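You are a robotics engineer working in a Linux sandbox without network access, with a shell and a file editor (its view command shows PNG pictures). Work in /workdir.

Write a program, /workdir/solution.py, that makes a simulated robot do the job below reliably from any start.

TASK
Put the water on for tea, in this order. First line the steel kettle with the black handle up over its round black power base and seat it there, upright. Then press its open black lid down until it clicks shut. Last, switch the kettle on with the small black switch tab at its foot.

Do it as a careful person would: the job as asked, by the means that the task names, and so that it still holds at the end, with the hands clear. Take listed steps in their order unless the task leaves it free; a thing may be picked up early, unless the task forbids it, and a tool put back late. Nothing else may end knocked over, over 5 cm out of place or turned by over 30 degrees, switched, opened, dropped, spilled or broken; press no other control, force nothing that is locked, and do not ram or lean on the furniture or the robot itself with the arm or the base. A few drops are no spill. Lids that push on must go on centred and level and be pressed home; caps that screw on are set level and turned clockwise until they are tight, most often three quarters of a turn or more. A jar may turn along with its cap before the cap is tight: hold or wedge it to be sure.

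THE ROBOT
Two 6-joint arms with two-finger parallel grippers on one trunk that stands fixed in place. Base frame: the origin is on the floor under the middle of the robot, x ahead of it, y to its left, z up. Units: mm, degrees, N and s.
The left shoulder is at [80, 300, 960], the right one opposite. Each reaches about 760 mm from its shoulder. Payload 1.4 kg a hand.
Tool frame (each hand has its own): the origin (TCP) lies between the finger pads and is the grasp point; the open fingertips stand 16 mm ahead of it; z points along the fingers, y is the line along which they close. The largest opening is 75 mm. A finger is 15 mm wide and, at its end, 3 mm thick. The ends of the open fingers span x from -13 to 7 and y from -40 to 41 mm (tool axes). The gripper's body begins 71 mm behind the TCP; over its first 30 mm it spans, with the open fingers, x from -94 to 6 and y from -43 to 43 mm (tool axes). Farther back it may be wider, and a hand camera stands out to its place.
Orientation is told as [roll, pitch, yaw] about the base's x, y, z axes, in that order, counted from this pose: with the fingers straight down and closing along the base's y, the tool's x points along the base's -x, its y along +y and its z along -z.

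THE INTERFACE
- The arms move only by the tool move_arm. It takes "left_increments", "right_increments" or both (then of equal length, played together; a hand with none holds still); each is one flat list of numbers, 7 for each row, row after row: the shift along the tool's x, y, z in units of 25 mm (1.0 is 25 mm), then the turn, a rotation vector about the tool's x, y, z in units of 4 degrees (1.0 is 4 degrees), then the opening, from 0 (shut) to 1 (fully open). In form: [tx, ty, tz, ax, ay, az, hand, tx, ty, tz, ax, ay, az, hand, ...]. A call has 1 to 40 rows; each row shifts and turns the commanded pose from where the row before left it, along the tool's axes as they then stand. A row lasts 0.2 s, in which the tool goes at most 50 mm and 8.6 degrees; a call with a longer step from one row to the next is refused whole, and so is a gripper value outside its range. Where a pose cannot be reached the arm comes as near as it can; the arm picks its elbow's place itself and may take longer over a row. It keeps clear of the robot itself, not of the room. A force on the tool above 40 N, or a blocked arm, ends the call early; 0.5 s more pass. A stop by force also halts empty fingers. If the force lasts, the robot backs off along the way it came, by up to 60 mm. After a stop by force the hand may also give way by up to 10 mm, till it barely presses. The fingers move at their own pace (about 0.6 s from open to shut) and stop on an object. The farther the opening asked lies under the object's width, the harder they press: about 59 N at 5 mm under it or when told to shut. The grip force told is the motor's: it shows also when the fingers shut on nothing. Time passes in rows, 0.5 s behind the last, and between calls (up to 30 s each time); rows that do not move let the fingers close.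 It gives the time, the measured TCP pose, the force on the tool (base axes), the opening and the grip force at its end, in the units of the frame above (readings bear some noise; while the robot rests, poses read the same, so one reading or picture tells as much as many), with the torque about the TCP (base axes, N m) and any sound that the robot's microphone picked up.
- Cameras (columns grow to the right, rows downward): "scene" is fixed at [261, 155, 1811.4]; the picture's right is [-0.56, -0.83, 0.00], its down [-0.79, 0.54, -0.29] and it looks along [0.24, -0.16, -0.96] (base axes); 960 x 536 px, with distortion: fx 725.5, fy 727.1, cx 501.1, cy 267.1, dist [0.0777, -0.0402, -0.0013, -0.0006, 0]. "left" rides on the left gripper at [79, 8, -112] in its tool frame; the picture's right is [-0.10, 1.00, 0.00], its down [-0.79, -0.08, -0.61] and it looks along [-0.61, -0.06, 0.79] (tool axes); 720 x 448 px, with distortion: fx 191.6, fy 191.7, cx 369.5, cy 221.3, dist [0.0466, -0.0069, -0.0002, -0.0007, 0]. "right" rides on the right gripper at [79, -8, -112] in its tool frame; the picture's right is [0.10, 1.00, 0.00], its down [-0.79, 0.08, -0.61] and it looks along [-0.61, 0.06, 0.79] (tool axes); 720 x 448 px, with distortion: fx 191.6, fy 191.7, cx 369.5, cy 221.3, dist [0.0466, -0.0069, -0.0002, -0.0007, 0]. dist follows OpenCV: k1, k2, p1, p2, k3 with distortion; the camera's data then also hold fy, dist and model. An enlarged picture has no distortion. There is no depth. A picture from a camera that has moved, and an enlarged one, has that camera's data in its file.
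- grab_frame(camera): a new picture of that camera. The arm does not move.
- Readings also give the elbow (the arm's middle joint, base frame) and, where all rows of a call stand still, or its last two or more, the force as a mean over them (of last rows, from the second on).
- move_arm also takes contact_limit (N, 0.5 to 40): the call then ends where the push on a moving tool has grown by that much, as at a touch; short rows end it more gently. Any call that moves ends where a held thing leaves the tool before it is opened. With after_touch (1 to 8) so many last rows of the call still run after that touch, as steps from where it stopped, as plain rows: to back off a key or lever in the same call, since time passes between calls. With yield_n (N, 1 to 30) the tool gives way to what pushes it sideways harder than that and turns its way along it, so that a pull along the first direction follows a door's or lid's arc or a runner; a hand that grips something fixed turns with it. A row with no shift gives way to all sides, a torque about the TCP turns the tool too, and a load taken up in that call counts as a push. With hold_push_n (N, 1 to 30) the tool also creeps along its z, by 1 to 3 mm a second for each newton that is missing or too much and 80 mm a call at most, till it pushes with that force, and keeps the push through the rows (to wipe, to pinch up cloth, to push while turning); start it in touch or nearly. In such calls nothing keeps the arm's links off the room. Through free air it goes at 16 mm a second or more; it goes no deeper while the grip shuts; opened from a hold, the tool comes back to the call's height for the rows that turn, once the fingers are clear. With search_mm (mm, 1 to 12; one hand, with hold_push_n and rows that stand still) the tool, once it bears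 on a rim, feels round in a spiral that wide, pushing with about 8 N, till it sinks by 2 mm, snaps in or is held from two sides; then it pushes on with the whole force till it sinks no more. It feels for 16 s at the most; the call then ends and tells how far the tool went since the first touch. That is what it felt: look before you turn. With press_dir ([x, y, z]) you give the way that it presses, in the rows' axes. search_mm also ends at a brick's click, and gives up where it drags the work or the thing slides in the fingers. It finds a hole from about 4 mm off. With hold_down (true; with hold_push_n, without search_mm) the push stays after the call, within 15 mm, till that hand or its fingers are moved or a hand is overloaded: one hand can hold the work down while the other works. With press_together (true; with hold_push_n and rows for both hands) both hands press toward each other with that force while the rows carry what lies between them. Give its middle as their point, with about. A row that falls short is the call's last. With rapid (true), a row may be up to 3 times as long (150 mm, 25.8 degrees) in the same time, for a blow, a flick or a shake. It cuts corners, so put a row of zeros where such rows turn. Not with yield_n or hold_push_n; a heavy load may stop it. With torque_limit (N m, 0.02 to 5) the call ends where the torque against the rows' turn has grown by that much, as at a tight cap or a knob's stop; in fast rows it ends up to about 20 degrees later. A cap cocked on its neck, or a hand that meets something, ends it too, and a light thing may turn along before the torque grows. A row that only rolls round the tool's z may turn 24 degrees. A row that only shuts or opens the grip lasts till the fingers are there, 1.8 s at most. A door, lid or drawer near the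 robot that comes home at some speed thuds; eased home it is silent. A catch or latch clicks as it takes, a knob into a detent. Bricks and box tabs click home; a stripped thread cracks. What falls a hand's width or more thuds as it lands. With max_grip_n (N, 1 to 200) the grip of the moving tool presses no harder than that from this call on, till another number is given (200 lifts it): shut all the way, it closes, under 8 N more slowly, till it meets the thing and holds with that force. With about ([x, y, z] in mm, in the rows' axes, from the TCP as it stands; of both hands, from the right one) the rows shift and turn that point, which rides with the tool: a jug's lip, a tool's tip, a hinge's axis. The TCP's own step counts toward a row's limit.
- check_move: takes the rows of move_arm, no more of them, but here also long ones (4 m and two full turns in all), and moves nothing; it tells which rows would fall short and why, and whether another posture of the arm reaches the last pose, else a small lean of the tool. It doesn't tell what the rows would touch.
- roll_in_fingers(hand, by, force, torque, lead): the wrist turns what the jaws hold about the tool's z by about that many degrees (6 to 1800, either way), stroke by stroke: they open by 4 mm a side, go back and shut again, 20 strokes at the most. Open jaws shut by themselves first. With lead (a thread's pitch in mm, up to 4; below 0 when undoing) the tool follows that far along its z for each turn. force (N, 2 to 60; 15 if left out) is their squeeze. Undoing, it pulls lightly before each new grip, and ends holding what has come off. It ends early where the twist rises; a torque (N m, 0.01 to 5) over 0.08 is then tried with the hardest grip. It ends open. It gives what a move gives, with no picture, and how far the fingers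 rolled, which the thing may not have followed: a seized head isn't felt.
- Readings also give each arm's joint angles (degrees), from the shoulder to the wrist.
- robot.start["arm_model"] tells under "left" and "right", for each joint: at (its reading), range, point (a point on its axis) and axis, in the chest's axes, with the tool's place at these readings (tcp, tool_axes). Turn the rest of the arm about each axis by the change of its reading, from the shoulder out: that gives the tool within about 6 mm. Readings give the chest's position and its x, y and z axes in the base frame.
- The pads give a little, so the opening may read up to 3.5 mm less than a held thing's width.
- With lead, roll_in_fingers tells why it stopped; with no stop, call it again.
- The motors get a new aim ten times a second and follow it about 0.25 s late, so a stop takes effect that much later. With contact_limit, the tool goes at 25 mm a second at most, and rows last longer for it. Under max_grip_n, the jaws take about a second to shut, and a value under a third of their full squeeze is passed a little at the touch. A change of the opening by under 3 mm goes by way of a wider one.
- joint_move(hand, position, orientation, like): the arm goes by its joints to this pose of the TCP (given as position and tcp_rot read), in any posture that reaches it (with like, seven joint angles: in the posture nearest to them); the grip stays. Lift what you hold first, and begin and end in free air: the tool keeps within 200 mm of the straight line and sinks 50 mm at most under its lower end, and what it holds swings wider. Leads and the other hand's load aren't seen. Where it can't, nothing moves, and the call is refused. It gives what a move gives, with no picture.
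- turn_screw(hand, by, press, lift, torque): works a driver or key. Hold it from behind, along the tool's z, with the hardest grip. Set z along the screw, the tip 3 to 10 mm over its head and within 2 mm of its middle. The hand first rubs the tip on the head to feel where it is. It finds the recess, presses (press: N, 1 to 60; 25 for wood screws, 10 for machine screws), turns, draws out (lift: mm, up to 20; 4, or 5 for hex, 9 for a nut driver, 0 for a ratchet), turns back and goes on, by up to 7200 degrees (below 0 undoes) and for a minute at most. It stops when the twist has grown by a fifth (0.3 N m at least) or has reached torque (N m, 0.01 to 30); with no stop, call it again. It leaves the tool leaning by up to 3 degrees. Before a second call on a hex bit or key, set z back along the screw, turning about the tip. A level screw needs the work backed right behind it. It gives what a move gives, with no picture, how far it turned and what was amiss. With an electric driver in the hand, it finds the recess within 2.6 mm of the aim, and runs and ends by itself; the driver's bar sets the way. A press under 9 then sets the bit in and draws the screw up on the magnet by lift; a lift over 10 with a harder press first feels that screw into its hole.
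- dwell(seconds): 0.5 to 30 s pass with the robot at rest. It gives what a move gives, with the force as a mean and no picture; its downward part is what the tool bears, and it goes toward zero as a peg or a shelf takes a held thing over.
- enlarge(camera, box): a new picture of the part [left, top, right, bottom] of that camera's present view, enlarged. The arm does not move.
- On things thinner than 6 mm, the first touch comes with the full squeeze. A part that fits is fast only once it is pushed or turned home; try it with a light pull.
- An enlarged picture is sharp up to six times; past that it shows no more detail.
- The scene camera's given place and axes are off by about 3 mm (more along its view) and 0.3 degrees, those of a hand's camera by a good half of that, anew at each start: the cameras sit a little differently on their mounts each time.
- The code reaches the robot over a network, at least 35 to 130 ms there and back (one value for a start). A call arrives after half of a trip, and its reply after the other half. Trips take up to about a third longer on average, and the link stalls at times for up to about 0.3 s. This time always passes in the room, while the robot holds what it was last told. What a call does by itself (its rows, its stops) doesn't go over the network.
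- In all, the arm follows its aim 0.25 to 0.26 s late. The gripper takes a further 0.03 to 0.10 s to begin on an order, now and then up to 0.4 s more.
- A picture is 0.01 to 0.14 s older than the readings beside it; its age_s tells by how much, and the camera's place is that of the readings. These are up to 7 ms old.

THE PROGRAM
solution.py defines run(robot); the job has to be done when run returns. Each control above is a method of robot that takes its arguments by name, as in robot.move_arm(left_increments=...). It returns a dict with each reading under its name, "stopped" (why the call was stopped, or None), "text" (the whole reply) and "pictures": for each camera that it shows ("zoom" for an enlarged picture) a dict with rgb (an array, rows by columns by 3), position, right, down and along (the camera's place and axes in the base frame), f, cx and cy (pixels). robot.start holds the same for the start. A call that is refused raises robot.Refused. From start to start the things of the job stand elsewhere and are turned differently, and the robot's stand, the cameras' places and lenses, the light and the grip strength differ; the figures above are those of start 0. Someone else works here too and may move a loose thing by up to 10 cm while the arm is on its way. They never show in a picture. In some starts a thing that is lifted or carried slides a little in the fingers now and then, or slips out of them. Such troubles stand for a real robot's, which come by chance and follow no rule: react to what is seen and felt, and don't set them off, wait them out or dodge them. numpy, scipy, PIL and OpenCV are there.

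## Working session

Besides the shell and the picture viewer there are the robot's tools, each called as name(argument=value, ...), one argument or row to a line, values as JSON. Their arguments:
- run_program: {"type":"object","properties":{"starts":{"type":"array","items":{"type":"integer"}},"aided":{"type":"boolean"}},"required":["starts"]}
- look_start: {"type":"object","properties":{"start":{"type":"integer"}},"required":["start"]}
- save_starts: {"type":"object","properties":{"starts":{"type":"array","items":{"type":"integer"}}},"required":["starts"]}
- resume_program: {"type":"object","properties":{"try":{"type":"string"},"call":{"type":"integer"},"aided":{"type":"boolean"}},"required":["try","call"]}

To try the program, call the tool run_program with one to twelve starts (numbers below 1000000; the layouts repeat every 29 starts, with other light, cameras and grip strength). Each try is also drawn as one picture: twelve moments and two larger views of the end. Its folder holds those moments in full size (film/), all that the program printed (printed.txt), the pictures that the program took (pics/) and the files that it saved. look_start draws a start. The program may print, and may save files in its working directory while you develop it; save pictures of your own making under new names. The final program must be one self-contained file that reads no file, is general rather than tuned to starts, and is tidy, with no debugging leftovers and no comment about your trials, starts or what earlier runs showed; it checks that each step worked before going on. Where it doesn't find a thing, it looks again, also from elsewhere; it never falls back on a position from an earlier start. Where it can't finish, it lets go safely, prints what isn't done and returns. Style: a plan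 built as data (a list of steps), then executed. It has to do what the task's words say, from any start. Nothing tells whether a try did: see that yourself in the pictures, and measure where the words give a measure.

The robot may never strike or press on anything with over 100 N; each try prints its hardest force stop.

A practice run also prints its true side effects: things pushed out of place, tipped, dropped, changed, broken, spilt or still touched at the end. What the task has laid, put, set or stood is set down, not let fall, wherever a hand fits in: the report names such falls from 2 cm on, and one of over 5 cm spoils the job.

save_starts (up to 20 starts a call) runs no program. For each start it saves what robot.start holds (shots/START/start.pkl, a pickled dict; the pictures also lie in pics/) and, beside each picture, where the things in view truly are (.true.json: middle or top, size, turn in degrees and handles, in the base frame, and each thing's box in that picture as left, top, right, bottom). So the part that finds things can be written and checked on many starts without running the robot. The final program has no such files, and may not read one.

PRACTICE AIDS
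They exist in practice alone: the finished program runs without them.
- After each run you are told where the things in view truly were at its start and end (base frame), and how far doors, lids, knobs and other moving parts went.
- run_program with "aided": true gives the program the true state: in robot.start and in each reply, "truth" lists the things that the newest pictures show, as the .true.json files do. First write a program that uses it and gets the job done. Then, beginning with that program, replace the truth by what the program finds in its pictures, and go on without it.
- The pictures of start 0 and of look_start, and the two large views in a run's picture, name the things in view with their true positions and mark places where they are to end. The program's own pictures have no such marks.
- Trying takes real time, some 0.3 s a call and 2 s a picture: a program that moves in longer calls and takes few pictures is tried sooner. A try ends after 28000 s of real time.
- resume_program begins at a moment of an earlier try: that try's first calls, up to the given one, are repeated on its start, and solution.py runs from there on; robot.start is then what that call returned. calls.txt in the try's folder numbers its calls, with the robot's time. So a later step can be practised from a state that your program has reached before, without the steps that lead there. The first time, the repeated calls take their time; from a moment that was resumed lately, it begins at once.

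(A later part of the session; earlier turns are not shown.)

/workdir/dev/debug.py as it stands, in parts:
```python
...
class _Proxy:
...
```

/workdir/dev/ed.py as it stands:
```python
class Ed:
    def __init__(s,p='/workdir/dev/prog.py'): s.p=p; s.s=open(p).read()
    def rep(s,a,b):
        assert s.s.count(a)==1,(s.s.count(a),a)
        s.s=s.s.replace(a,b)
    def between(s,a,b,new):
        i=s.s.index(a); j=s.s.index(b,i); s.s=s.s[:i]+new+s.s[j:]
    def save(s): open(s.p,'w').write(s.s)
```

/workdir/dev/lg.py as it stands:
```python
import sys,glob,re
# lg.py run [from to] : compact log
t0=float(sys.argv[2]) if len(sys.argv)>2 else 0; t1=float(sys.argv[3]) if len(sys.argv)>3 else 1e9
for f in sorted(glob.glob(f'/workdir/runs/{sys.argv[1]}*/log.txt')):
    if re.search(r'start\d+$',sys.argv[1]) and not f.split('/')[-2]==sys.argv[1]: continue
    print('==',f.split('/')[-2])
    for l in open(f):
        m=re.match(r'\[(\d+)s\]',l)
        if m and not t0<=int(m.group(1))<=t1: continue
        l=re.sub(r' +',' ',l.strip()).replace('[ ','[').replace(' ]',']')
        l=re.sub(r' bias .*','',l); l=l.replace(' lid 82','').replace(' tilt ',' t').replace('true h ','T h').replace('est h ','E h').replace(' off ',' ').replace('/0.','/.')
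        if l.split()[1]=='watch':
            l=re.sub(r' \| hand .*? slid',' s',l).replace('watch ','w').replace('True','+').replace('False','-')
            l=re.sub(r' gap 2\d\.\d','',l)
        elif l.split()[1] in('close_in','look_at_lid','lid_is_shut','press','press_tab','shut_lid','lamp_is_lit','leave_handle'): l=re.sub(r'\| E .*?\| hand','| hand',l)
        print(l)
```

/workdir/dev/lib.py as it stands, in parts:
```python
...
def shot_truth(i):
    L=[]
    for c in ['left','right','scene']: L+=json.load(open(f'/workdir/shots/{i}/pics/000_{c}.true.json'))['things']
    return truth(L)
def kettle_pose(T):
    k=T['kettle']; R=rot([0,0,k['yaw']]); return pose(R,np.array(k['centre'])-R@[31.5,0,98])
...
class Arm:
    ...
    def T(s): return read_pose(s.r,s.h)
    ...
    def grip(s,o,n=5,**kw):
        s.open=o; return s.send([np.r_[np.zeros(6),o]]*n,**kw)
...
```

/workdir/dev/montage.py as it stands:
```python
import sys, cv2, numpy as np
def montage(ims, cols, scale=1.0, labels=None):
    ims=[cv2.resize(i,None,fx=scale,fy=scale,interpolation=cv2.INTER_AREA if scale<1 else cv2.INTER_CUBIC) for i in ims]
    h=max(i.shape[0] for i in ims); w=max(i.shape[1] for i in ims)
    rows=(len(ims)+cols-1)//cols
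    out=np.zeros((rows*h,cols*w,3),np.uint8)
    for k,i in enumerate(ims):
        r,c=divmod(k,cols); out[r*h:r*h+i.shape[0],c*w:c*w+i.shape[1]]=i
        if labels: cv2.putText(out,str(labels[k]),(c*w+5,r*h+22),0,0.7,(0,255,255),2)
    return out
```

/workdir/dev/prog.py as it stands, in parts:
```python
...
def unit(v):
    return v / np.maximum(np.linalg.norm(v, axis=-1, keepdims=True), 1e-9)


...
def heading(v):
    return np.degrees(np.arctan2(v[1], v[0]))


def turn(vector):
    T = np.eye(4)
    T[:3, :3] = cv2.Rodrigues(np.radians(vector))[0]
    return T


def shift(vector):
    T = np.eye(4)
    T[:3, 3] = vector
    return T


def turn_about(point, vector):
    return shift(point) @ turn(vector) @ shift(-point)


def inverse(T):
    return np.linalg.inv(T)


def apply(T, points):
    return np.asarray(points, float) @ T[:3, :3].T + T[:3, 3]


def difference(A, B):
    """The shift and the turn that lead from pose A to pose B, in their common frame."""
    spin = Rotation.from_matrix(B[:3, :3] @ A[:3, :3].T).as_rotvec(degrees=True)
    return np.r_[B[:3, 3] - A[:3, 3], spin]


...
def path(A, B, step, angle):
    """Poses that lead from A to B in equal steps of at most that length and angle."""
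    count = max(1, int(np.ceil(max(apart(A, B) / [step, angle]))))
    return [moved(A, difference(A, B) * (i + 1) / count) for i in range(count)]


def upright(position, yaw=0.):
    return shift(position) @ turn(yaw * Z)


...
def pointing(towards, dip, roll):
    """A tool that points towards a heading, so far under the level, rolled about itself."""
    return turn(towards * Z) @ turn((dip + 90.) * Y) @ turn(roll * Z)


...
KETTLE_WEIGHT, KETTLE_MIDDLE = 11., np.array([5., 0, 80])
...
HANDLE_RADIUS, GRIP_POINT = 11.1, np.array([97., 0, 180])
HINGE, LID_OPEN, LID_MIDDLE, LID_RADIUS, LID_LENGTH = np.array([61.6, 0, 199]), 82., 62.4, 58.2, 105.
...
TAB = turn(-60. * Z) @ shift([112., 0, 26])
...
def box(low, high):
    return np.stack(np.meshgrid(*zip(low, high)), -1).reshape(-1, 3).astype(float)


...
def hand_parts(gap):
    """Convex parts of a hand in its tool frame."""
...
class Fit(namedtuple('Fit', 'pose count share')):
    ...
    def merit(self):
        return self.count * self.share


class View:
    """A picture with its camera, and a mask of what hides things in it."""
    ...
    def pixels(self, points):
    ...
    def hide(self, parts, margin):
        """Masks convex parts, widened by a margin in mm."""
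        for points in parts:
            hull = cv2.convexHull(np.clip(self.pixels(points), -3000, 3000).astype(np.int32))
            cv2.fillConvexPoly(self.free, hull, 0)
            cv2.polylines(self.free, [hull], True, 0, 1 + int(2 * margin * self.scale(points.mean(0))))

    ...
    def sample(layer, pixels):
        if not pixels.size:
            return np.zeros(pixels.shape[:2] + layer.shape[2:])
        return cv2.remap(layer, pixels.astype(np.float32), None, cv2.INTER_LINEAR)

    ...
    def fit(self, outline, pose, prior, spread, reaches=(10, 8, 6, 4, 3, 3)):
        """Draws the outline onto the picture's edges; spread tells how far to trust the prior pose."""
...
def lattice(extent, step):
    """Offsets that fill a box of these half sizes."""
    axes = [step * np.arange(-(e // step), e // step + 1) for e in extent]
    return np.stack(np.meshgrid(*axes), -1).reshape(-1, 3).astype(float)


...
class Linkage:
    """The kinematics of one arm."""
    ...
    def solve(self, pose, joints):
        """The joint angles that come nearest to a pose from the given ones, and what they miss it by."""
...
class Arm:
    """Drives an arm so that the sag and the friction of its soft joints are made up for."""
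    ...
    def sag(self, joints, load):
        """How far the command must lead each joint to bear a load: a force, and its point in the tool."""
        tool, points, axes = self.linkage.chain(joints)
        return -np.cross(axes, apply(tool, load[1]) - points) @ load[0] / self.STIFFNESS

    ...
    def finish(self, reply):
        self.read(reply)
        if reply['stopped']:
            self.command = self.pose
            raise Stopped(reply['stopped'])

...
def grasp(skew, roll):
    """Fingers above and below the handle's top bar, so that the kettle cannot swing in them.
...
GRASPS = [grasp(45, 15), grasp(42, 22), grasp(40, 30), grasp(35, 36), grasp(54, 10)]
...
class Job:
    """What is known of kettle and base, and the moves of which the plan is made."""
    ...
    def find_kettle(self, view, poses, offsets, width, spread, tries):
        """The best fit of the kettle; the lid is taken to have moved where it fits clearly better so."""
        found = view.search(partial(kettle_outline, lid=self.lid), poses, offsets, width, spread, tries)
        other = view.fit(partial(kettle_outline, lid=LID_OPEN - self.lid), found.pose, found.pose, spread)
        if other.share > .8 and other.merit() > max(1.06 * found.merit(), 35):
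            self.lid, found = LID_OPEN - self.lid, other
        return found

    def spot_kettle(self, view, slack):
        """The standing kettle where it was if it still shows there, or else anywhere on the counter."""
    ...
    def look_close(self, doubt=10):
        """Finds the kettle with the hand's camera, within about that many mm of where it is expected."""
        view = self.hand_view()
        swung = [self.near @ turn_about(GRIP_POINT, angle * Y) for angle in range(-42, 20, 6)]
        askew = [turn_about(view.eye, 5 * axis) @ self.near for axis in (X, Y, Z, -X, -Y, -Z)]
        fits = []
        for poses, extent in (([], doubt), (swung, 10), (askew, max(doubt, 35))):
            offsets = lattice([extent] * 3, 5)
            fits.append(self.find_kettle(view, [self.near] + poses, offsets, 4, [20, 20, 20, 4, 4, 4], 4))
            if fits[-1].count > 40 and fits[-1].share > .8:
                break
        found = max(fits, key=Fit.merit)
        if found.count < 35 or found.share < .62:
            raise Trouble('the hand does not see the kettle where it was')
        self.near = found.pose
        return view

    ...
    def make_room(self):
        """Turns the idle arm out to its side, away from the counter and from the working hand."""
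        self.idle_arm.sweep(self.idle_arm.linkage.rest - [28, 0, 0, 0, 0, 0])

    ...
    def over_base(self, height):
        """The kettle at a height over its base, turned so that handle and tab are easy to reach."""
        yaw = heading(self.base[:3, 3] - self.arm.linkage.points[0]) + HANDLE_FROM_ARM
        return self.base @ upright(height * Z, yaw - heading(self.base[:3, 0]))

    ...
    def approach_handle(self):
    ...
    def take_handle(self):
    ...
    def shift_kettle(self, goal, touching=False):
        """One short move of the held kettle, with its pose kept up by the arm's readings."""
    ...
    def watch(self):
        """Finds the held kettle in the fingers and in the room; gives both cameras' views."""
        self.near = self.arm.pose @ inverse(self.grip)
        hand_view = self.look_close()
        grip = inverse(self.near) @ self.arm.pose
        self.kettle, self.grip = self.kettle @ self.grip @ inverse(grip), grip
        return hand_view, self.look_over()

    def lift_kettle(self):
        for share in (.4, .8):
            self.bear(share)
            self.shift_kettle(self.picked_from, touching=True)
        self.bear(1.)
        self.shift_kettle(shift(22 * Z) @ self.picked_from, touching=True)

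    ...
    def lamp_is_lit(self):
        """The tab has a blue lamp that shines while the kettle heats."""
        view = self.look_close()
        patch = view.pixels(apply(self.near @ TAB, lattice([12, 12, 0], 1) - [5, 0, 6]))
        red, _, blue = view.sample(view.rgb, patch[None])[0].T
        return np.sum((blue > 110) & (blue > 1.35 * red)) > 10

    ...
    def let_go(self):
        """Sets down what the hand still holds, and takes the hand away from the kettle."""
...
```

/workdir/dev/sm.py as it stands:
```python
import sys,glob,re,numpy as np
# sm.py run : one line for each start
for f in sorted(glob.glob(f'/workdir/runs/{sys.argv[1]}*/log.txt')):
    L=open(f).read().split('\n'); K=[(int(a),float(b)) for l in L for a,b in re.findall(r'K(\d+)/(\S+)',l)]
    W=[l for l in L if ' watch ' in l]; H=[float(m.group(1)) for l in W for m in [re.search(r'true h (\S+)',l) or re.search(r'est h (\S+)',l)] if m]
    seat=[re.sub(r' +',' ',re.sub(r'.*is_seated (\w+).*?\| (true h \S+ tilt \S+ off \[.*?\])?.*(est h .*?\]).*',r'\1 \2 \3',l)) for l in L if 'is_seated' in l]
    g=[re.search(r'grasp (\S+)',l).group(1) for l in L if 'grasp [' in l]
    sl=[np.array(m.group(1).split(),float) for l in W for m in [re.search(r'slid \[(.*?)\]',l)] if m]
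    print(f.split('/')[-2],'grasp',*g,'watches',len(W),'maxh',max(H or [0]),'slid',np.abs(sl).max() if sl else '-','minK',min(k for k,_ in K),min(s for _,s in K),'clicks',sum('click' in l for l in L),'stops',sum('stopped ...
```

```bash
cd /workdir; sed -i "s/l=re.sub(r' gap 2\\\\d\\\\.\\\\d','',l)/l=re.sub(r' gap 2[4-6]\\\\.\\\\d','',l)/" dev/lg.py; python3 dev/lg.py 030_start8 36 140 | cut -c1-200;  python3 dev/lg.py 030_start15 0 200 | cut -c1-220
```

```text
== 030_start8
[39s] close_in K95/.94 K96/.98 | T h0 t0.2 [-145.8 -214.4] | hand [96.4 -0.2 180.2]
[41s] take_handle K93/.94 | T h-0 t0.1 [-147.1 -214.5] | E h-0 t0.6/.0 [-147.5 -215.6] | hand [91.2 -4.6 179.6] slid [-1.2 1.4 -2.5] gap 25.8 F 50.0
[44s] lift_kettle | T h3 t1.8 [-153.4 -212.8] | E h11 t1.6/.0 [-149.6 -208.1] | hand [88.2 -5.9 190.3] slid [-1.2 1.4 -2.5] gap 25.5 F 49.7
[44s] w+ K92/.93 K82/.98 b59/.66 | T h5 t1.4 [-151.5 -216.1] | E h7 t1.3/.0 [-152.5 -217.7] s [-1.8 2.5 -2.4] F 49.7
[46s] w+ K91/.92 K84/.99 b61/.68 | T h26 t1.4 [-154.2 -212.5] | E h28 t1.5/.0 [-154.6 -213.9] s [-1.7 2.5 -2.3] F 49.8
[48s] w+ K91/.93 K82/1.00 b56/.62 | T h31 t0.7 [-156.3 -213.4] | E h32 t0.7/.0 [-157.1 -214.9] s [-1.7 2.6 -2.4] F 49.8
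[49s] w+ K99/.93 K83/1.00 b55/.61 | T h32 t2.4 [-139.8 -190.7] | E h33 t1.9/.0 [-140.4 -191.8] s [-1.1 3.9 0.7] F 50.5
[51s] w+ K100/.93 K80/.96 b48/.53 | T h36 t0.9 [-121.6 -161.4] | E h39 t0.7/.0 [-122.9 -163.1] s [-1.1 3.9 0.8] F 49.8
[53s] w+ K99/.93 K84/.98 b43/.60 | T h35 t0.6 [-101.9 -134.2] | E h37 t0.2/.0 [-103.5 -135.1] s [-1.2 4. 0.8] F 50.5
[54s] w+ K99/.93 K80/.91 b35/.55 | T h35 t0.7 [-83.7 -107.6] | E h37 t0.3/.0 [-83.9 -108.8] s [-1.2 3.9 0.7] F 49.8
[56s] w+ K97/.90 K85/.92 b35/.62 | T h37 t0.8 [-61.9 -82.4] | E h38 t0.5/.0 [-62.4 -83.] s [-1.2 3.9 0.8] F 49.9
[58s] w+ K98/.90 K85/.91 b28/.62 | T h42 t0.6 [-40.1 -54.5] | E h44 t0.5/.0 [-41.5 -55.2] s [-1.3 3.9 0.7] F 50.1
[60s] w+ K100/.92 K86/.82 B24/.96 | T h38 t0.6 [-20.1 -28.1] | E h44 t0.9/.8 [-22.8 -32.2] s [-1.2 3.9 0.7] F 49.6
[61s] w+ K101/.94 K121/.91 B24/.86 | T h36 t0.8 [-7.3 -17.5] | E h36 t0.7/.3 [-7.8 -16.8] s [-1.2 3.8 0.8] F 49.4
[63s] w+ K100/.94 K119/.90 B24/.86 | T h44 t0.7 [3.8 0.4] | E h43 t0.8/.2 [3.5 0.4] s [-1.1 4.1 0.8] F 49.9
[65s] w+ K100/.94 K122/.95 B37/.88 | T h22 t0.7 [-1.9 -1.7] | E h22 t0.5/.3 [-1.9 0.4] s [-1.1 4. 0.8] F 50.2
[65s] carry_kettle | T h22 t0.7 [-1.9 -1.7] | E h22 t0.5/.3 [-1.9 0.4] | hand [91.6 -4.1 180.5] slid [-1.1 4. 0.8] gap 25.9 F 50.2
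[73s] set_down | T h16 t0.2 [0.1 -0.3] | E h8 t0.8/.3 [-3.8 -1.7] | hand [91.6 -4.1 180.5]
[76s] leave_handle K96/.95 | T h16 t0.2 [0.1 -0.3] | hand [163.3 -62.7 195.8]
[76s] is_seated True K99/.97 K153/.93 B46/.96 | T h16 t0.2 [0.1 -0.3] | E h17 t0.0/.7 [1.8 1.] | hand [165.5 -62.2 195.4]
[85s] close_in K127/1.00 K127/1.00 | T h16 t0.2 [0.1 -0.3] | hand [127.8 -7.5 288.2]
[87s] reply ['heard: click']
[96s] press | T h16 t0.2 [0.1 -0.3] lid -0 | hand [-11.6 -7.2 255.9]
[98s] shut_lid | T h16 t0.2 [0.1 -0.3] lid -0 | hand [125.5 -6.9 304.5]
[98s] lid_is_shut True K131/.98 LID=0 | T h16 t0.2 [0.1 -0.3] lid -0 | hand [122.1 -7.5 305.3]
[108s] close_in K94/.93 K74/.95 K75/.91 | T h16 t0.2 [0.1 -0.3] lid -0 | hand [65.6 -112.8 74.7]
[110s] close_in K67/.91 | T h16 t0.2 [0.1 -0.3] lid -0 | hand [62.1 -109.1 51.2]
[112s] reply ['heard: click']
[114s] press | T h16 t0.2 [0.1 -0.3] lid -0 | hand [61.6 -106.6 62.2]
[114s] press_tab | T h16 t0.2 [0.1 -0.3] lid -0 | hand [61.6 -106.6 62.2]
[114s] lamp_is_lit False K68/.88 | T h16 t0.2 [0.1 -0.3] lid -0 | hand [62.8 -106. 59.9]
[122s] close_in K90/.92 LID=82 K65/.89 K71/.88 | T h16 t0.2 [0.1 -0.3] lid -0 | hand [64.2 -109.9 74.3]
[125s] close_in K63/.89 | T h16 t0.2 [0.1 -0.3] lid -0 | hand [64.2 -109.5 50.]
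[132s] press | T h16 t0.2 [0.1 -0.3] lid -0 | hand [62.5 -108.7 59.5]
[132s] press_tab | T h16 t0.2 [0.1 -0.3] lid -0 | hand [62.5 -108.7 59.5]
[132s] lamp_is_lit True K69/.91 | T h16 t0.2 [0.1 -0.3] lid -0 | hand [63.4 -108.5 58.5]
[135s] real 242 cpu 33
== 030_start15
[1s] survey K107/.91 B79/.88 | T h0 t0.0 [-145.4 -240.3] | E h-0 t0.4/.0 [-146.7 -241.8]
[19s] survey K107/.91 b80/.89 | T h0 t0.0 [-145.4 -240.3] | E h-1 t0.4/.0 [-146.7 -241.7]
[21s] approach_handle | T h0 t0.0 [-145.4 -240.3] | E h-1 t0.4/.0 [-146.7 -241.7] grasp [3] q [-1. 26. 99. 29. 22. -2.]
[27s] close_in K109/.87 K100/.83 | T h0 t0.0 [-145.4 -240.3] | hand [142.8 -30. 198.2]
[30s] close_in K100/.88 | T h0 t0.0 [-145.4 -240.3] | hand [112.2 -8.7 187.]
[34s] close_in K92/.87 | T h0 t0.0 [-145.4 -240.3] | hand [97. -0.4 181.]
[36s] take_handle K99/.87 | T h0 t0.4 [-146.4 -240.9] | E h-1 t0.4/.0 [-146.7 -241.7] | hand [94.3 -4.1 180.5] slid [-0.7 -0.4 0.1] gap 24.2 F 56.1
[39s] lift_kettle | T h9 t2.2 [-149.6 -236.6] | E h19 t1.9/.0 [-139.6 -242.3] | hand [91.3 -6.9 198.5] slid [-0.7 -0.4 0.1] gap 24.9 F 56.3
[39s] w+ K91/.83 K93/1.00 b63/.70 | T h7 t4.2 [-158. -234.3] | E h9 t3.3/.0 [-156. -235.4] s [-0.3 1.6 3.] F 56.3
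[41s] wTROUBLE the hand does not see the kettle where it was K42/.49 K47/.52 K51/.55 | T h27 t8.6 [-170.9 -220.2] | E h47 t4.7/.0 [-134. -234.2] s [-0.3 1.6 3.] F 56.1
[41s] carry_kettle TROUBLE the hand does not see the kettle where it was | T h27 t8.6 [-170.9 -220.2] | E h47 t4.7/.0 [-134. -234.2] | hand [95.3 -3.8 180.] slid [-0.3 1.6 3.] gap 24.9 F 56.1
[41s] wTROUBLE the hand does not see the kettle where it was K39/.43 K41/.46 K49/.56 | T h26 t9.3 [-173.3 -218.7] | E h47 t4.7/.0 [-134. -234.2] s [-0.3 1.6 3.] F 56.1
[58s] set_down | T h0 t0.2 [-167.8 -245.5] | E h5 t1.8/.0 [-143.5 -241.2] | hand [97. -0. 180.]
[64s] leave_handle K46/.47 K46/.48 K72/.78 | T h0 t0.2 [-167.8 -245.5] | hand [174.1 -42.8 211.1]
[64s] put_back | T h0 t0.2 [-167.8 -245.5] | E h5 t1.8/.0 [-143.5 -241.2] | hand [174.1 -42.8 211.1]
[67s] let_go | T h0 t0.2 [-167.8 -245.5] | E h5 t1.8/.0 [-143.5 -241.2] | hand [173.2 -42.7 211.3]
[67s] is_seated False | T h0 t0.2 [-167.8 -245.5] | E h5 t1.8/.0 [-143.5 -241.2] | hand [173.2 -42.7 211.3]
[68s] survey K121/.97 b80/.89 | T h0 t0.2 [-167.8 -245.5] | E h0 t0.4/.0 [-168.8 -246.6] | hand [173.2 -42.7 211.3]
[72s] survey K121/.96 b82/.91 | T h0 t0.2 [-167.8 -245.5] | E h0 t0.4/.0 [-168.8 -246.6] | hand [178. -5.3 393.7]
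[75s] approach_handle | T h0 t0.2 [-167.8 -245.5] | E h0 t0.4/.0 [-168.8 -246.6] | hand [164.7 -46.9 194.4] grasp [3] q [-2. 39. 76. 63. 19. -30.]
[79s] close_in K105/.84 K96/.81 | T h0 t0.2 [-167.8 -245.5] | hand [142.8 -25.7 197.4]
[81s] close_in K93/.84 | T h0 t0.2 [-167.8 -245.5] | hand [111.7 -11.5 186.5]
[84s] close_in K85/.80 | T h0 t0.2 [-167.8 -245.5] | hand [96. -0.8 179.9]
[86s] take_handle K96/.83 | T h-0 t0.2 [-168.2 -244.8] | E h0 t0.4/.0 [-168.8 -246.6] | hand [95.5 -2.8 179.1] slid [-0.9 0.1 -0.3] gap 25.0 F 55.9
[89s] lift_kettle | T h12 t2.5 [-171.9 -240.2] | E h26 t3.1/.0 [-156.9 -250.5] | hand [90.5 -7.4 200.6] slid [-0.9 0.1 -0.3] gap 25.4 F 56.7
[89s] w+ K88/.82 K92/1.00 b65/.72 | T h10 t4.0 [-177.9 -237.4] | E h14 t3.4/.0 [-178.1 -238.4] s [-1.9 3.6 2.9] F 56.7
[91s] carry_kettle TROUBLE the kettle has slid in the fingers K78/.80 K78/.80 K87/.98 | T h19 t10.0 [-196.3 -218.7] | E h22 t9.0/.0 [-196.1 -220.7] | hand [95.7 -3.3 180.2] slid [-3.6 9.4 9.2] gap 25.5 F 55.9
[91s] wK60/.82 LID=0 K78/.97 LID=82 | T h18 t10.3 [-197.1 -217.5] | E h19 t9.8/.0 [-198. -218.9] s [-5.7 15.3 15.4] F 55.9
[94s] wK73/.81 K100/.98 | T h38 t16.3 [-162.6 -230.1] | E h36 t16.3/.0 [-164.2 -230.2] s [-6.5 16. 15.6] F 55.4
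[96s] wK74/.82 K96/.97 | T h41 t17.0 [-154.4 -232.2] | E h40 t16.7/.0 [-155.4 -232.7] s [-6.5 16.1 15.6] F 56.3
[115s] set_down | T h0 t0.1 [-175.4 -244.4] | E h-2 t0.5/.0 [-169.7 -244.8] | hand [97. -0. 180.]
[118s] leave_handle K88/.83 | T h0 t0.1 [-175.4 -244.4] | hand [176.1 -43.7 213.5]
[118s] put_back | T h0 t0.1 [-175.4 -244.4] | E h-2 t0.5/.0 [-169.7 -244.8] | hand [176.1 -43.7 213.5]
[120s] let_go | T h0 t0.1 [-175.4 -244.4] | E h-2 t0.5/.0 [-169.7 -244.8] | hand [176. -43.6 213.9]
[120s] is_seated False | T h0 t0.1 [-175.4 -244.4] | E h-2 t0.5/.0 [-169.7 -244.8] | hand [176. -43.6 213.9]
[121s] survey K121/.96 b80/.89 | T h0 t0.1 [-175.4 -244.4] | E h1 t0.3/.0 [-176.9 -245.7] | hand [176. -43.6 213.9]
[126s] survey K120/.96 b81/.90 | T h0 t0.1 [-175.4 -244.4] | E h1 t0.3/.0 [-176.9 -245.6] | hand [178.6 -2.1 395.1]
[128s] approach_handle | T h0 t0.1 [-175.4 -244.4] | E h1 t0.3/.0 [-176.9 -245.6] | hand [166.2 -44.3 195.1] grasp [3] q [-2. 43. 70. 73. 19. -37.]
[133s] close_in K101/.83 K99/.83 | T h0 t0.1 [-175.4 -244.4] | hand [142.4 -27.3 199.4]
[139s] close_in K93/.82 K97/.84 | T h0 t0.1 [-175.4 -244.4] | hand [111.9 -7.9 184.7]
[141s] close_in K91/.82 | T h0 t0.1 [-175.4 -244.4] | hand [97.6 -2. 180.1]
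[143s] take_handle K96/.84 | T h0 t0.2 [-176.2 -244.5] | E h1 t0.3/.0 [-176.9 -245.6] | hand [97.2 -3.3 179.3] slid [-0.5 0.1 -0.6] gap 25.4 F 56.3
[146s] lift_kettle | T h11 t4.6 [-190.2 -235.4] | E h29 t2.9/.0 [-166.7 -250.4] | hand [92.7 -7.5 203.7] slid [-0.5 0.1 -0.6] gap 25.4 F 55.5
[146s] w+ K87/.85 K89/1.00 b62/.69 | T h9 t6.9 [-196.8 -231.] | E h12 t6.2/.0 [-197.8 -231.6] s [-2.1 6.2 4.9] F 55.5
[148s] carry_kettle TROUBLE the kettle has slid in the fingers K46/.51 K46/.51 K54/.62 K90/1.00 | T h15 t11.5 [-198.1 -200.5] | E h15 t11.5/.0 [-199.5 -201.] | hand [95. -3. 187.3] slid [-4.9 13.7 14.2] gap 25.6 F 56.0
[148s] wK68/.79 K68/.79 K68/.79 K89/1.00 | T h15 t11.5 [-199.5 -200.6] | E h13 t11.9/.0 [-200.1 -200.2] s [-5.6 17.6 16.2] F 56.0
[158s] wK71/.80 K71/.80 K71/.80 K103/.99 | T h46 t18.5 [-200.3 -204.8] | E h47 t18.1/.0 [-201.1 -205.] s [-6. 18.3 16.8] F 55.2
[164s] wK70/.79 K70/.79 K70/.79 K100/.99 | T h34 t19.4 [-171.6 -224.6] | E h35 t19.1/.0 [-172.7 -224.8] s [-6.8 18.6 16.9] F 55.0
[169s] wK73/.82 K111/.99 | T h39 t20.2 [-166.1 -232.6] | E h37 t20.4/.0 [-169.6 -231.7] s [-6.6 18.6 16.8] F 55.6
[171s] wK71/.88 K97/.99 | T h36 t18.6 [-159.3 -230.8] | E h35 t18.3/.0 [-160.4 -231.1] s [-4.4 18.6 19.] F 52.8
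[173s] reply ['stopped (left hand): the force on the tool passed its limit at 40 N (the readings are from after the stop); the commanded pose is now the measured one']
[173s] put_back TROUBLE stopped (left hand): the force on the tool passed its limit at 40 N (the readings are from after the stop); the commanded pose is now the measured one | T h23 t18.7 [-164.7 -232.9] | E h6 t22.8/.0
[176s] reply ['heard: click']
[180s] let_go | T h0 t0.1 [-163.6 -229.6] lid -0 | E h6 t22.8/.0 [-181.3 -222.6] | hand [188.6 -24.8 195.3]
[180s] is_seated False | T h0 t0.1 [-163.6 -229.6] lid -0 | E h6 t22.8/.0 [-181.3 -222.6] | hand [188.6 -24.8 195.3]
[180s] survey K94/.95 LID=0 b49/.88 | T h0 t0.1 [-163.6 -229.6] lid -0 | E h6 t0.7/.0 [-165.4 -230.3] | hand [188.6 -24.8 195.3]
[180s] approach_handle TROUBLE the kettle is out of reach | T h0 t0.1 [-163.6 -229.6] lid -0 | E h6 t0.7/.0 [-165.4 -230.3] | hand [188.6 -24.8 195.3]
[186s] let_go | T h0 t0.1 [-163.6 -229.6] lid -0 | E h6 t0.7/.0 [-165.4 -230.3] | hand [186.9 -26.2 203.1]
[186s] is_seated False | T h0 t0.1 [-163.6 -229.6] lid -0 | E h6 t0.7/.0 [-165.4 -230.3] | hand [186.9 -26.2 203.1]
[187s] survey K93/.95 b49/.89 | T h0 t0.1 [-163.6 -229.6] lid -0 | E h3 t0.5/.0 [-165.6 -230.3] | hand [186.9 -26.2 203.1]
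[187s] approach_handle TROUBLE the kettle is out of reach | T h0 t0.1 [-163.6 -229.6] lid -0 | E h3 t0.5/.0 [-165.6 -230.3] | hand [186.9 -26.2 203.1]
[193s] let_go | T h0 t0.1 [-163.6 -229.6] lid -0 | E h3 t0.5/.0 [-165.6 -230.3] | hand [184. -28.5 200.3]
[193s] is_seated False | T h0 t0.1 [-163.6 -229.6] lid -0 | E h3 t0.5/.0 [-165.6 -230.3] | hand [184. -28.5 200.3]
[193s] survey K94/.95 b47/.89 | T h0 t0.1 [-163.6 -229.6] lid -0 | E h3 t0.6/.0 [-165.6 -230.4] | hand [184. -28.5 200.3]
[193s] approach_handle TROUBLE the kettle is out of reach | T h0 t0.1 [-163.6 -229.6] lid -0 | E h3 t0.6/.0 [-165.6 -230.4] | hand [184. -28.5 200.3]
[200s] let_go | T h0 t0.1 [-163.6 -229.6] lid -0 | E h3 t0.6/.0 [-165.6 -230.4] | hand [183.5 -29.5 204.8]
[200s] is_seated False | T h0 t0.1 [-163.6 -229.6] lid -0 | E h3 t0.6/.0 [-165.6 -230.4] | hand [183.5 -29.5 204.8]
[200s] real 348 cpu 67
```

```bash
cd /workdir; python3 dev/sm.py 024 | cut -c1-110; python3 dev/sm.py 025 | cut -c1-110; cat dev/t5.py; ls shots; python3 - <<'EOF'
import sys,pickle; sys.path.insert(0,'dev')
from prog import *
import lib
np.set_printoptions(precision=0,suppress=True)
for i in range(20):
    try: T=lib.shot_truth(i)
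    except Exception as e: continue
    K=lib.kettle_pose(T); print(i,K[:2,3],round(heading(K[:3,0])%360),T['kettle base']['centre'][:2], 'rel',turn(45*Z)[:2,:2]@(K[:2,3]-T['kettle base']['centre'][:2]))
s=pickle.load(open('shots/0/start.pkl','rb')); L=Linkage(s,'left'); print(L.low,L.high,L.rest); print(L.points,L.tool[:3,3]); np.set_printoptions(precision=2); print(L.axes)
EOF
```

```text
024_start12 grasp [1] watches 11 maxh 46.0 slid 3.0 minK 51 0.75 clicks 2 stops 0 refused 0 trouble 0 | True t
024_start3 grasp [1] watches 10 maxh 50.0 slid 2.9 minK 66 0.89 clicks 2 stops 0 refused 0 trouble 0 | True tr
024_start7 grasp [0] [0] [0] [0] [0] watches 21 maxh 50.0 slid 3.7 minK 74 0.76 clicks 2 stops 0 refused 0 tro
025_start0 grasp [0] watches 10 maxh 37.0 slid 3.9 minK 71 0.85 clicks 2 stops 0 refused 0 trouble 0 | True tr
025_start2 grasp [0] watches 11 maxh 43.0 slid 3.1 minK 68 0.86 clicks 2 stops 0 refused 0 trouble 0 | True tr
025_start4 grasp [1] watches 11 maxh 43.0 slid 2.1 minK 63 0.86 clicks 2 stops 0 refused 0 trouble 0 | True tr
025_start5 grasp [0] watches 11 maxh 45.0 slid 2.8 minK 65 0.86 clicks 1 stops 0 refused 0 trouble 0 | True tr
025_start6 grasp [0] watches 11 maxh 41.0 slid 3.8 minK 65 0.87 clicks 2 stops 0 refused 0 trouble 0 | True tr
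025_start8 grasp [0] watches 0 maxh 0 slid - minK 52 0.43 clicks 1 stops 1 refused 0 trouble 13 | False true h
import sys,time; sys.path.insert(0,'/workdir/dev')
import lib,pickle
from prog import *
np.set_printoptions(precision=0,suppress=True,linewidth=160)
class R: Refused=RuntimeError
for i in range(20):
    r=R(); r.start=pickle.load(open(f'/workdir/shots/{i}/start.pkl','rb')); T=lib.shot_truth(i); j=Job(r); j.kettle=lib.kettle_pose(T); b=np.array(T['kettle base']['centre']); b[2]=760; j.base=upright(b)
    t=time.time(); rooms=np.array([j.grasp_leeway(g) for g in GRASPS]); g=GRASPS[np.argmax(np.minimum(rooms,12))]
    log=[]
    def drive(goal,*a,**k):
        w=min(92-(np.vstack(j.arm.parts(j.arm.joints+t*(goal-j.arm.joints)))[:,:2]-b[:2]).dot([.707,.707]).max() for t in np.linspace(0,1,15))
        c=min(j.clearance(j.arm.joints+t*(goal-j.arm.joints)) for t in np.linspace(0,1,15))
        log.append(f'{w:.0f}/{c:.0f}'); j.arm.joints=goal; j.arm.pose=j.arm.linkage.chain(goal)[0]
    j.arm.drive=drive
    j.swing(j.kettle@g@shift(-95*Z),100); log.append('|')
    j.kettle=j.near=j.over_base(16.5); j.arm.joints=j.arm.linkage.solve(j.kettle@g@shift(-95*Z),j.arm.joints)[0]; j.arm.gap=0
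    a0=apply(lid_frame(82.),KNOB)+40*X; knob=apply(lid_frame(0.),KNOB)
    lr=np.array([min(j.arm.leeway(j.near@fingertip(p,o)) for p in (a0,knob-20*X)) for o in LID_FINGERS]); f=LID_FINGERS[np.argmax(np.minimum(lr,12))]
    j.swing(j.near@fingertip(a0+40*X+15*Z,f),25); j.arm.go(j.near@fingertip(knob-8*X,f)); j.lid=0.; j.arm.go(j.near@fingertip(a0+20*Z,f)); log.append('|')
    tr=np.array([j.arm.leeway(j.near@TAB@fingertip(-12*Z,o)) for o in TAB_FINGERS]); f=TAB_FINGERS[np.argmax(np.minimum(tr,12))]
    j.swing(j.near@TAB@fingertip([55,0,95],f),30); j.arm.go(j.near@TAB@fingertip([3,0,-11],f))
    print(i,rooms,lr,tr,*log,round(time.time()-t,1))
0
1
10
11
12
13
14
15
16
17
18
19
2
3
4
5
6
7
8
9
0 [544. -21.] 225 [627.0, 175.0] rel [  80. -197.]
1 [516. -64.] 225 [718.0, 118.0] rel [ -14. -271.]
2 [547. -68.] 184 [709.0, 127.0] rel [  23. -252.]
3 [577.  93.] 211 [733.0, 267.0] rel [  13. -233.]
4 [517. -28.] 193 [706.0, 142.0] rel [ -14. -254.]
5 [610.  37.] 222 [720.0, 215.0] rel [  48. -203.]
6 [531. -35.] 225 [727.0, 113.0] rel [ -34. -243.]
7 [ 536. -113.] 141 [704.0, 52.0] rel [  -2. -235.]
8 [577. -54.] 225 [723.0, 160.0] rel [  48. -254.]
9 [559.  29.] 229 [680.0, 243.0] rel [  66. -237.]
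10 [572. -18.] 178 [747.0, 161.0] rel [   3. -250.]
11 [515. -62.] 225 [629.0, 137.0] rel [  60. -221.]
12 [533.  64.] 213 [726.0, 223.0] rel [ -24. -248.]
13 [569. -46.] 225 [682.0, 150.0] rel [  59. -218.]
14 [531. -79.] 225 [672.0, 139.0] rel [  54. -253.]
15 [538.   0.] 131 [683.0, 240.0] rel [  67. -272.]
16 [575. -38.] 201 [725.0, 182.0] rel [  50. -261.]
17 [568. -45.] 225 [690.0, 211.0] rel [  95. -267.]
18 [539. -78.] 130 [701.0, 134.0] rel [  36. -264.]
19 [511. -57.] 149 [660.0, 155.0] rel [  45. -255.]
[-148.  -88.    2.  -88.    2. -118.] [173. 118. 175.  88. 178. 118.] [ 0. 27. 93. 60. 90. -0.]
[[  60.  300.  919.]
 [  80.  300.  960.]
 [ 199.  299. 1196.]
 [ 441.  298. 1125.]
 [ 481.  298. 1051.]
 [ 441.  298. 1016.]] [397. 300. 885.]
[[ 0.    0.   -1.  ]
 [ 0.01  1.    0.  ]
 [ 0.01  1.    0.  ]
 [ 0.01  1.    0.  ]
 [ 1.   -0.01  0.  ]
 [-0.   -0.01  1.  ]]
```

```bash
cd /workdir; cat > dev/lk.py <<'EOF'
import sys,pickle,glob; sys.path.insert(0,'/workdir/dev')
from prog import *
from montage import montage
import lib
np.set_printoptions(precision=1,suppress=True,linewidth=200)
def looks(run): return pickle.load(open(glob.glob(f'/workdir/runs/{run}')[0]+'/looks.pkl','rb'))
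def view_of(r):
    p=dict(r['pic']); p['rgb']=cv2.imdecode(p['rgb'],1); v=View(p)
    if 'free' in r: v.free=cv2.imdecode(r['free'],0)
    else: v.hide([apply(r['pose'],x) for x in hand_parts(r['gap'])],1.5)
    return v
def at(L,t,kind='hand_view'): return min([r for r in L if r.get('kind','hand_view')==kind],key=lambda r:abs(r['t']-t))
def job_of(r):
    j=Job.__new__(Job)
    vars(j).update(r['state'] if 'state' in r else {k:r[k] for k in ('near','lid','kettle','base','counter')})
    j.hand_view=lambda: view_of(r); j.scene_view=lambda *a: view_of(r); return j
def crop(v,pts,marks,size=520,gam=.55,flip=-1):
    px=np.clip(v.pixels(pts),0,v.free.shape[::-1]); c=(px.min(0)+px.max(0))/2; h=max(np.ptp(px,axis=0))/2+12; s=flip*size/2/h
    M=np.array([[s,0,size/2-s*c[0]],[0,s,size/2-s*c[1]]]); im=cv2.warpAffine((255*(v.rgb[...,::-1]/255)**gam).astype(np.uint8).copy(),M,(size,size),flags=cv2.INTER_CUBIC)
    for P,col in marks:
        for q in v.pixels(P)@M[:,:2].T+M[:,2]: cv2.circle(im,(int(q[0]*16),int(q[1]*16)),16,col,-1,cv2.LINE_AA,4)
    return im
def show(ims,cols,lab): cv2.imwrite('/workdir/view/mp.png',montage(ims,cols,1.,lab))
EOF
cd dev; cat > t10.py <<'EOF'
from lk import *
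ims=[];lab=[]
for run,t in (('030_start8',110),('030_start8',114),('030_start8',125),('030_start8',132),('029_start9',1e3),('029_start10',1e3),('029_start13',1e3),('029_start17',1e3)):
    r=at(looks(run),t); j=job_of(r); v=j.look_close()
    P=apply(j.near@TAB,lattice([12,12,0],1)-[5,0,6]); red,_,blue=v.sample(v.rgb,v.pixels(P)[None])[0].T
    n=np.sum((blue>110)&(blue>1.35*red))
    ims.append(crop(v,apply(j.near@TAB,box([-35,-20,-20],[20,20,10])),[(P[[0,24,600,624]],(0,0,255))],380,1)); lab.append(f'{run} {r["t"]} {n}')
show(ims,4,lab)
EOF
python3 t10.py
```

```text
(no output)
```

View /workdir/view/mp.png

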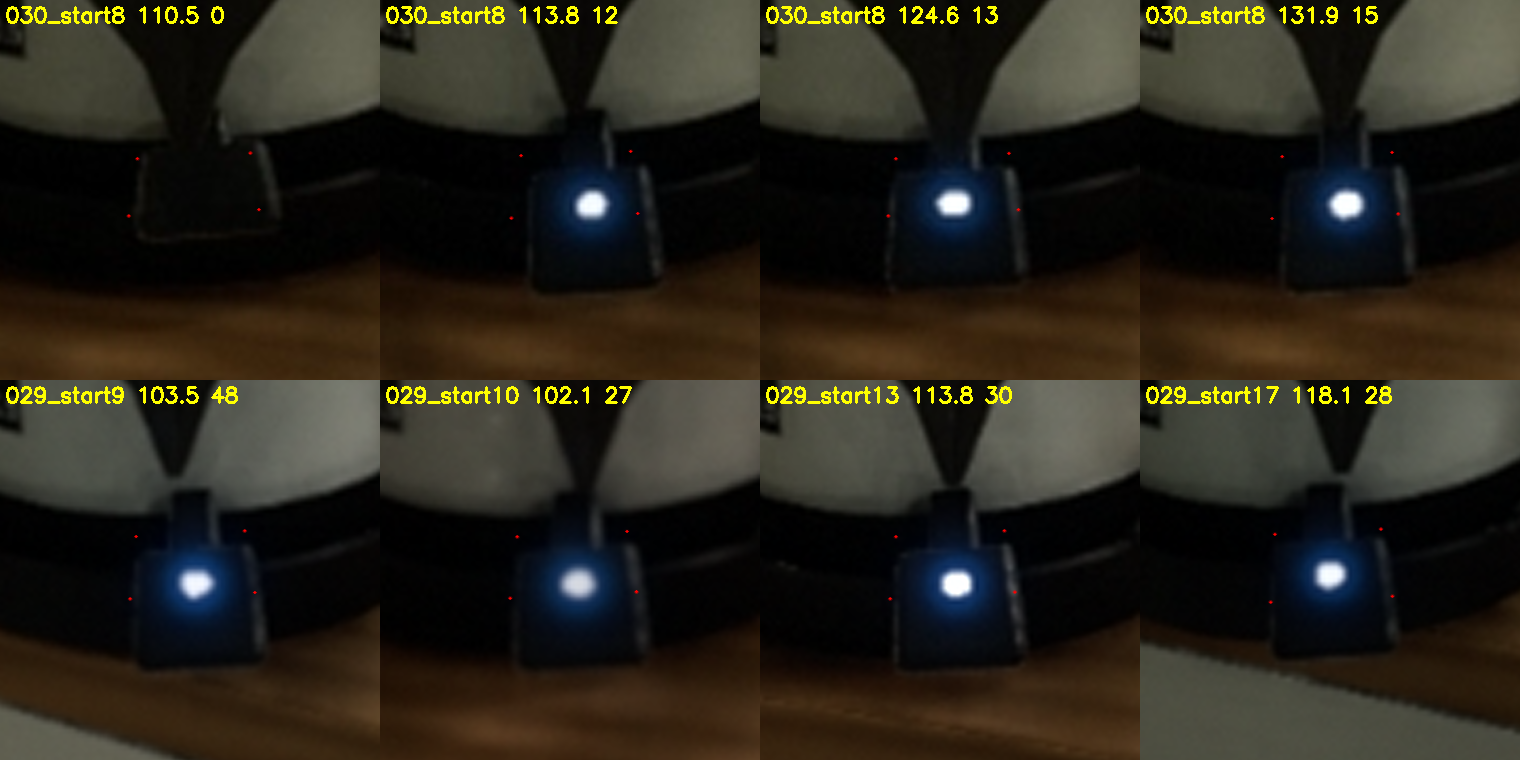

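```bash
cd /workdir/dev; cat > t11.py <<'EOF'
import sys,time; sys.path.insert(0,'/workdir/dev')
import lib,pickle
from prog import *
np.set_printoptions(precision=0,suppress=True,linewidth=200)
class R: Refused=RuntimeError
def g2(skew,roll):
    s=np.sign(skew); return shift(GRIP_POINT) @ turn(-s*roll * X) @ pointing(180. - skew, 0, -90.*s)
G=[(45,15),(50,8),(54,10),(60,0),(70,0),(42,22),(-45,15),(-54,10),(-60,0)]
r=R(); r.start=pickle.load(open(f'/workdir/shots/0/start.pkl','rb')); j=Job(r); L=j.arm.linkage
def lee(pose,load):
    q,m=L.solve(pose,L.rest)
    if m>1: return -99,0
    both=np.array([q,q+j.arm.sag(q,load)]); room=np.minimum(both-L.low,L.high-both).min(0); return room.min(),room.argmin()+1
print(G)
for i in range(20):
    T=lib.shot_truth(i); j.kettle=lib.kettle_pose(T); b=np.array(T['kettle base']['centre']); b[2]=760; j.base=upright(b)
    out=[]
    for s,ro in G:
        g=g2(s,ro); load=(-KETTLE_WEIGHT * Z, apply(inverse(g), KETTLE_MIDDLE))
        a=lee(j.kettle@g,load); a2=lee(j.kettle@g@shift(-95*Z),Arm.UNLOADED); e=lee(j.over_base(16.5)@g,load); e2=lee(j.over_base(16.5)@g@shift(-95*Z),Arm.UNLOADED)
        f=lambda x: '  x ' if x[0]<-90 else f'{x[0]:3.0f}{"abcdef"[x[1]-1]}'
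        out.append(f(min(a,(a2[0]+4,a2[1])))+f(min(e,(e2[0]+4,e2[1]))))
    print(f'{i:2d} {heading(j.kettle[:3,0])%360:.0f}',' |'.join(out))
EOF
python3 t11.py; cat clear.py | head -50
```

```text
[(45, 15), (50, 8), (54, 10), (60, 0), (70, 0), (42, 22), (-45, 15), (-54, 10), (-60, 0)]
 0 225  20f 15d | 20d  5d | 22d 10d |  1d  x  | -1d -1d | 12f 25d |  x   x  |  x   x  |  x   x 
 1 225  13f 27d | 24f 19d | 24f 23d |  5d 10d |  2d 15d |  x  36d |  x   x  |  x   x  |  x   x 
 2 184  14d 26d |  5d 17d | 11d 22d | -3d  8d |  2d 13d | 23d 35d |  x   x  |  x   x  |  x   x 
 3 211  11d 26d | -0d 17d |  4d 22d |  x   9d |  x  13d | 23d 35d |  x   x  |  x   x  |  x   x 
 4 193  10d 25d | -1d 16d |  4d 21d |  x   7d |  x  12d | 21d 34d |  x   x  |  x   x  |  x   x 
 5 222  28d 25d | 14d 16d | 17d 21d | -0d  7d | -0d 12d | 29f 34d |  x   x  |  x   x  |  x   x 
 6 225  17f 29d | 22d 20d | 24d 25d |  2d 12d | -0d 16d |  8f 37d |  x   x  |  x   x  |  x   x 
 7 141  24e 28d | 16e 20d | 14e 24d |  5e 11d |  x  16d | 31e 37d | 20e  x  | 10e  x  |  x   x 
 8 225  22f 26d | 27f 18d | 27f 23d |  9d  9d |  7d 14d | 15f 35d |  x   x  |  x   x  |  x   x 
 9 229  20f 20d | 18d 10d | 20d 15d | -1d  1d |  x   5d | 12f 29d |  x   x  |  x   x  |  x   x 
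10 178  15d 30d |  7d 22d | 14d 26d | -0d 13d |  6d 18d | 23d 39d |  x   x  |  x   x  |  x   x 
11 225  13f 16d | 24f  7d | 24f 11d |  5d -4d |  2d  0d |  x  26d |  x   x  |  x   x  |  x   x 
12 213  13d 26d | -1d 17d |  3d 21d |  x   8d |  x  12d | 26d 35d |  x   x  |  x   x  |  x   x 
13 225  21f 22d | 25d 13d | 27f 17d |  7d  3d |  5d  7d | 15f 31d |  x   x  |  x   x  |  x   x 
14 225  14f 21d | 25f 12d | 25f 16d |  8d  2d |  6d  6d |  4f 30d |  x   x  |  x   x  |  x   x 
15 131   x  20d |  x  11d |  x  15d |  x   1d |  x   5d |  4e 29d | 19d  x  | 20d  x  |  1d  x 
16 201  19d 26d |  8d 18d | 12d 22d | -3d  9d | -0d 13d | 29d 35d |  x   x  |  x   x  |  x   x 
17 225  21f 21d | 25d 12d | 27f 17d |  7d  3d |  5d  7d | 15f 31d |  x   x  |  x   x  |  x   x 
18 130   6e 24d |  x  16d |  x  20d |  x   7d |  x  11d | 12e 33d | 28d  x  | 24e  x  | 12d  x 
19 149  27e 19d | 19e 10d | 17e 14d |  7e -0d |  x   4d | 34e 29d | 10e  x  |  x   x  |  x   x 
import sys; sys.path.insert(0,'/workdir/dev')
from lib import *
from vision import *
from scipy.spatial import Delaunay
def cloud(V,step=2.5):
    V=np.array(V,float); lo,hi=V.min(0),V.max(0)
    G=np.stack(np.meshgrid(*[np.arange(a,b+step,step) for a,b in zip(lo,hi)],indexing='ij'),-1).reshape(-1,3)
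    return np.vstack([V,G[Delaunay(V).find_simplex(G)>=0]])
F=cloud([(2,0,16),(-8,0,16),(2,3,16),(-8,3,16),(-21,0,0),(-21,5,0),(3,8,0),(-55,0,-30),(-55,12,-30),(5,18,-30),(6,0,-52),(6,24,-45),(-90,0,-45),(-90,20,-45),(-90,0,-52)])
PALM=cloud([(x,y,z) for x in(6,-94) for y in(-50,50) for z in(-55,-72)],6)
H=handle_line(120)[0]; L=lid_frame(82)
def dists(P):
    body=np.maximum(np.hypot(P[:,0],P[:,1])-body_radius(P[:,2]),P[:,2]-204)
    near=P[(abs(P[:,1])<45)]
    hd=np.linalg.norm(near[:,None]-H[None],axis=-1).min(1)-12 if len(near) else np.array([40.])
    l=app(inv(L),P); r=np.hypot(l[:,0]-62,l[:,1])
    lid=np.hypot(np.maximum(r-59,0),np.maximum(abs(l[:,2]-2)-4,0))
    knob=np.hypot(np.maximum(np.hypot(l[:,0]-77,l[:,1])-11,0),np.maximum(abs(l[:,2]-14)-14,0))
    return body.min(),hd.min(),min(lid.min(),knob.min())
def check(g,gap):
    out=[]
    for d in (0,10,25,50):
        P=np.vstack([F+[0,gap/2,0],F*[1,-1,1]-[0,gap/2,0],PALM]); out.append(dists(app(back(g,d),P)))
    P=np.vstack([F+[0,12.5,0],F*[1,-1,1]-[0,12.5,0]]); b,_,l=dists(app(g,P))
    o=np.min(out,0); return np.array([min(o[0],b),o[1],min(o[2],l)])
def gT(th,ph,u,depth): return pose(rot([-ph,0,0])@aim(180-th,0,-90),[u,0,180])@pose(np.eye(3),[0,0,depth])
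if __name__=='__main__':
  print('ref',check(gT(55,0,91,0),60))
  for ph in (0,15,30):
    for th in (35,40,45,50):
        print(ph,th,*[f'u{u}/d{d} {check(gT(th,ph,u,d),56)}' for u,d in ((93,0),(98,0),(98,6),(103,8))])
  for de in (15,30):
    print('V',de,[check(pose(rot([0,-4,0])@aim(90,de,0),[122,0,140])@pose(np.eye(3),[0,0,28]),g) for g in (50,60,70)])
```

```bash
cd /workdir; python3 - <<'EOF'
import sys; sys.path.insert(0,'dev')
from ed import Ed
e=Ed()
e.rep("""        other = view.fit(partial(kettle_outline, lid=LID_OPEN - self.lid), found.pose, found.pose, spread)
        if other.share > .8 and other.merit() > max(1.06 * found.merit(), 35):
            self.lid, found = LID_OPEN - self.lid, other
        return found
""","""        other = view.fit(partial(kettle_outline, lid=LID_OPEN - self.lid), found.pose, found.pose, spread)
        same = view.fit(partial(kettle_outline, lid=self.lid), other.pose, found.pose, spread, (3, 3))
        if other.share > .8 and other.merit() > max(1.06 * found.merit(), 1.06 * same.merit(), 35):
            self.lid, found = LID_OPEN - self.lid, other
        return found
""")
e.rep("""        swung = [self.near @ turn_about(GRIP_POINT, angle * Y) for angle in range(-42, 20, 6)]
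""","""        axes = (Y, self.grasp[:3, 1] * np.sign(self.grasp[1, 1]))
        swung = [self.near @ turn_about(GRIP_POINT, angle * axis) for angle in range(-42, 20, 6) for axis in axes]
""")
e.rep("np.sum((blue > 110) & (blue > 1.35 * red)) > 10","np.sum((blue > red + 25) & (blue > 1.6 * red)) > 12")
e.save()
EOF
cat > dev/exp1.py <<'EOF'

def run(robot):
    robot=_Proxy(robot); j=Job(robot); j.make_room(); out=open('margin.txt','w')
    for skew,roll,x,depth in VARIANTS:
        g=shift([x,0,180])@turn(-roll*X)@pointing(180.-skew,0,-90.)@shift(depth*Z); GRASPS[:]=[g]
        try:
            j.choose=lambda options,leeway: options[0]
            j.approach_handle(); j.take_handle(); home=j.picked_from=HOME.setdefault(0,j.picked_from); j.lift_kettle(); j.watch()
            s=f'{skew,roll,x,depth} hand {j.grip[:3,3]} gap {j.arm.gap} F {_S["r"]["left_gripper_force"]}:'
            first=j.grip
            for i,F in enumerate((200,200,44,38,32,27,22,18)):
                j.arm.finish(robot.move_arm(left_increments=[0.]*7*3,max_grip_n=F))
                j.shift_kettle(shift(20*Z+(i%2)*30*unit(X+Y))@home); j.watch()
                d=difference(first,j.grip); s+=f' | {_S["r"]["left_gripper_force"]:.0f}N h{j.kettle[2,3]-j.counter:.0f} {d[3:]} {j.arm.gap}'
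                if np.linalg.norm(d[3:])>7: break
            print(s,file=out,flush=True)
            j.arm.finish(robot.move_arm(left_increments=[0.]*7*3,max_grip_n=200))
        except Trouble as t: print(skew,roll,x,depth,t,file=out,flush=True)
        j.let_go()
HOME={}
VARIANTS=[(45,15,97,0),(54,10,97,0),(45,15,97,7),(54,10,90,0),(45,15,103,4),(60,0,90,0)]
EOF
cat dev/prog.py dev/debug.py dev/exp1.py > solution.py; cd dev; sed -i 's/n=np.sum((blue>110)&(blue>1.35\*red))/n=np.sum((blue>red+25)\&(blue>1.6*red))/; s/show(ims,4,lab)/print(lab)/; s/j=job_of(r);/j=job_of(r); j.grasp=GRASPS[0];/' t10.py; python3 t10.py
```

```text
['030_start8 110.5 0', '030_start8 113.8 200', '030_start8 124.6 231', '030_start8 131.9 231', '029_start9 103.5 329', '029_start10 102.1 245', '029_start13 113.8 276', '029_start17 118.1 307']
```

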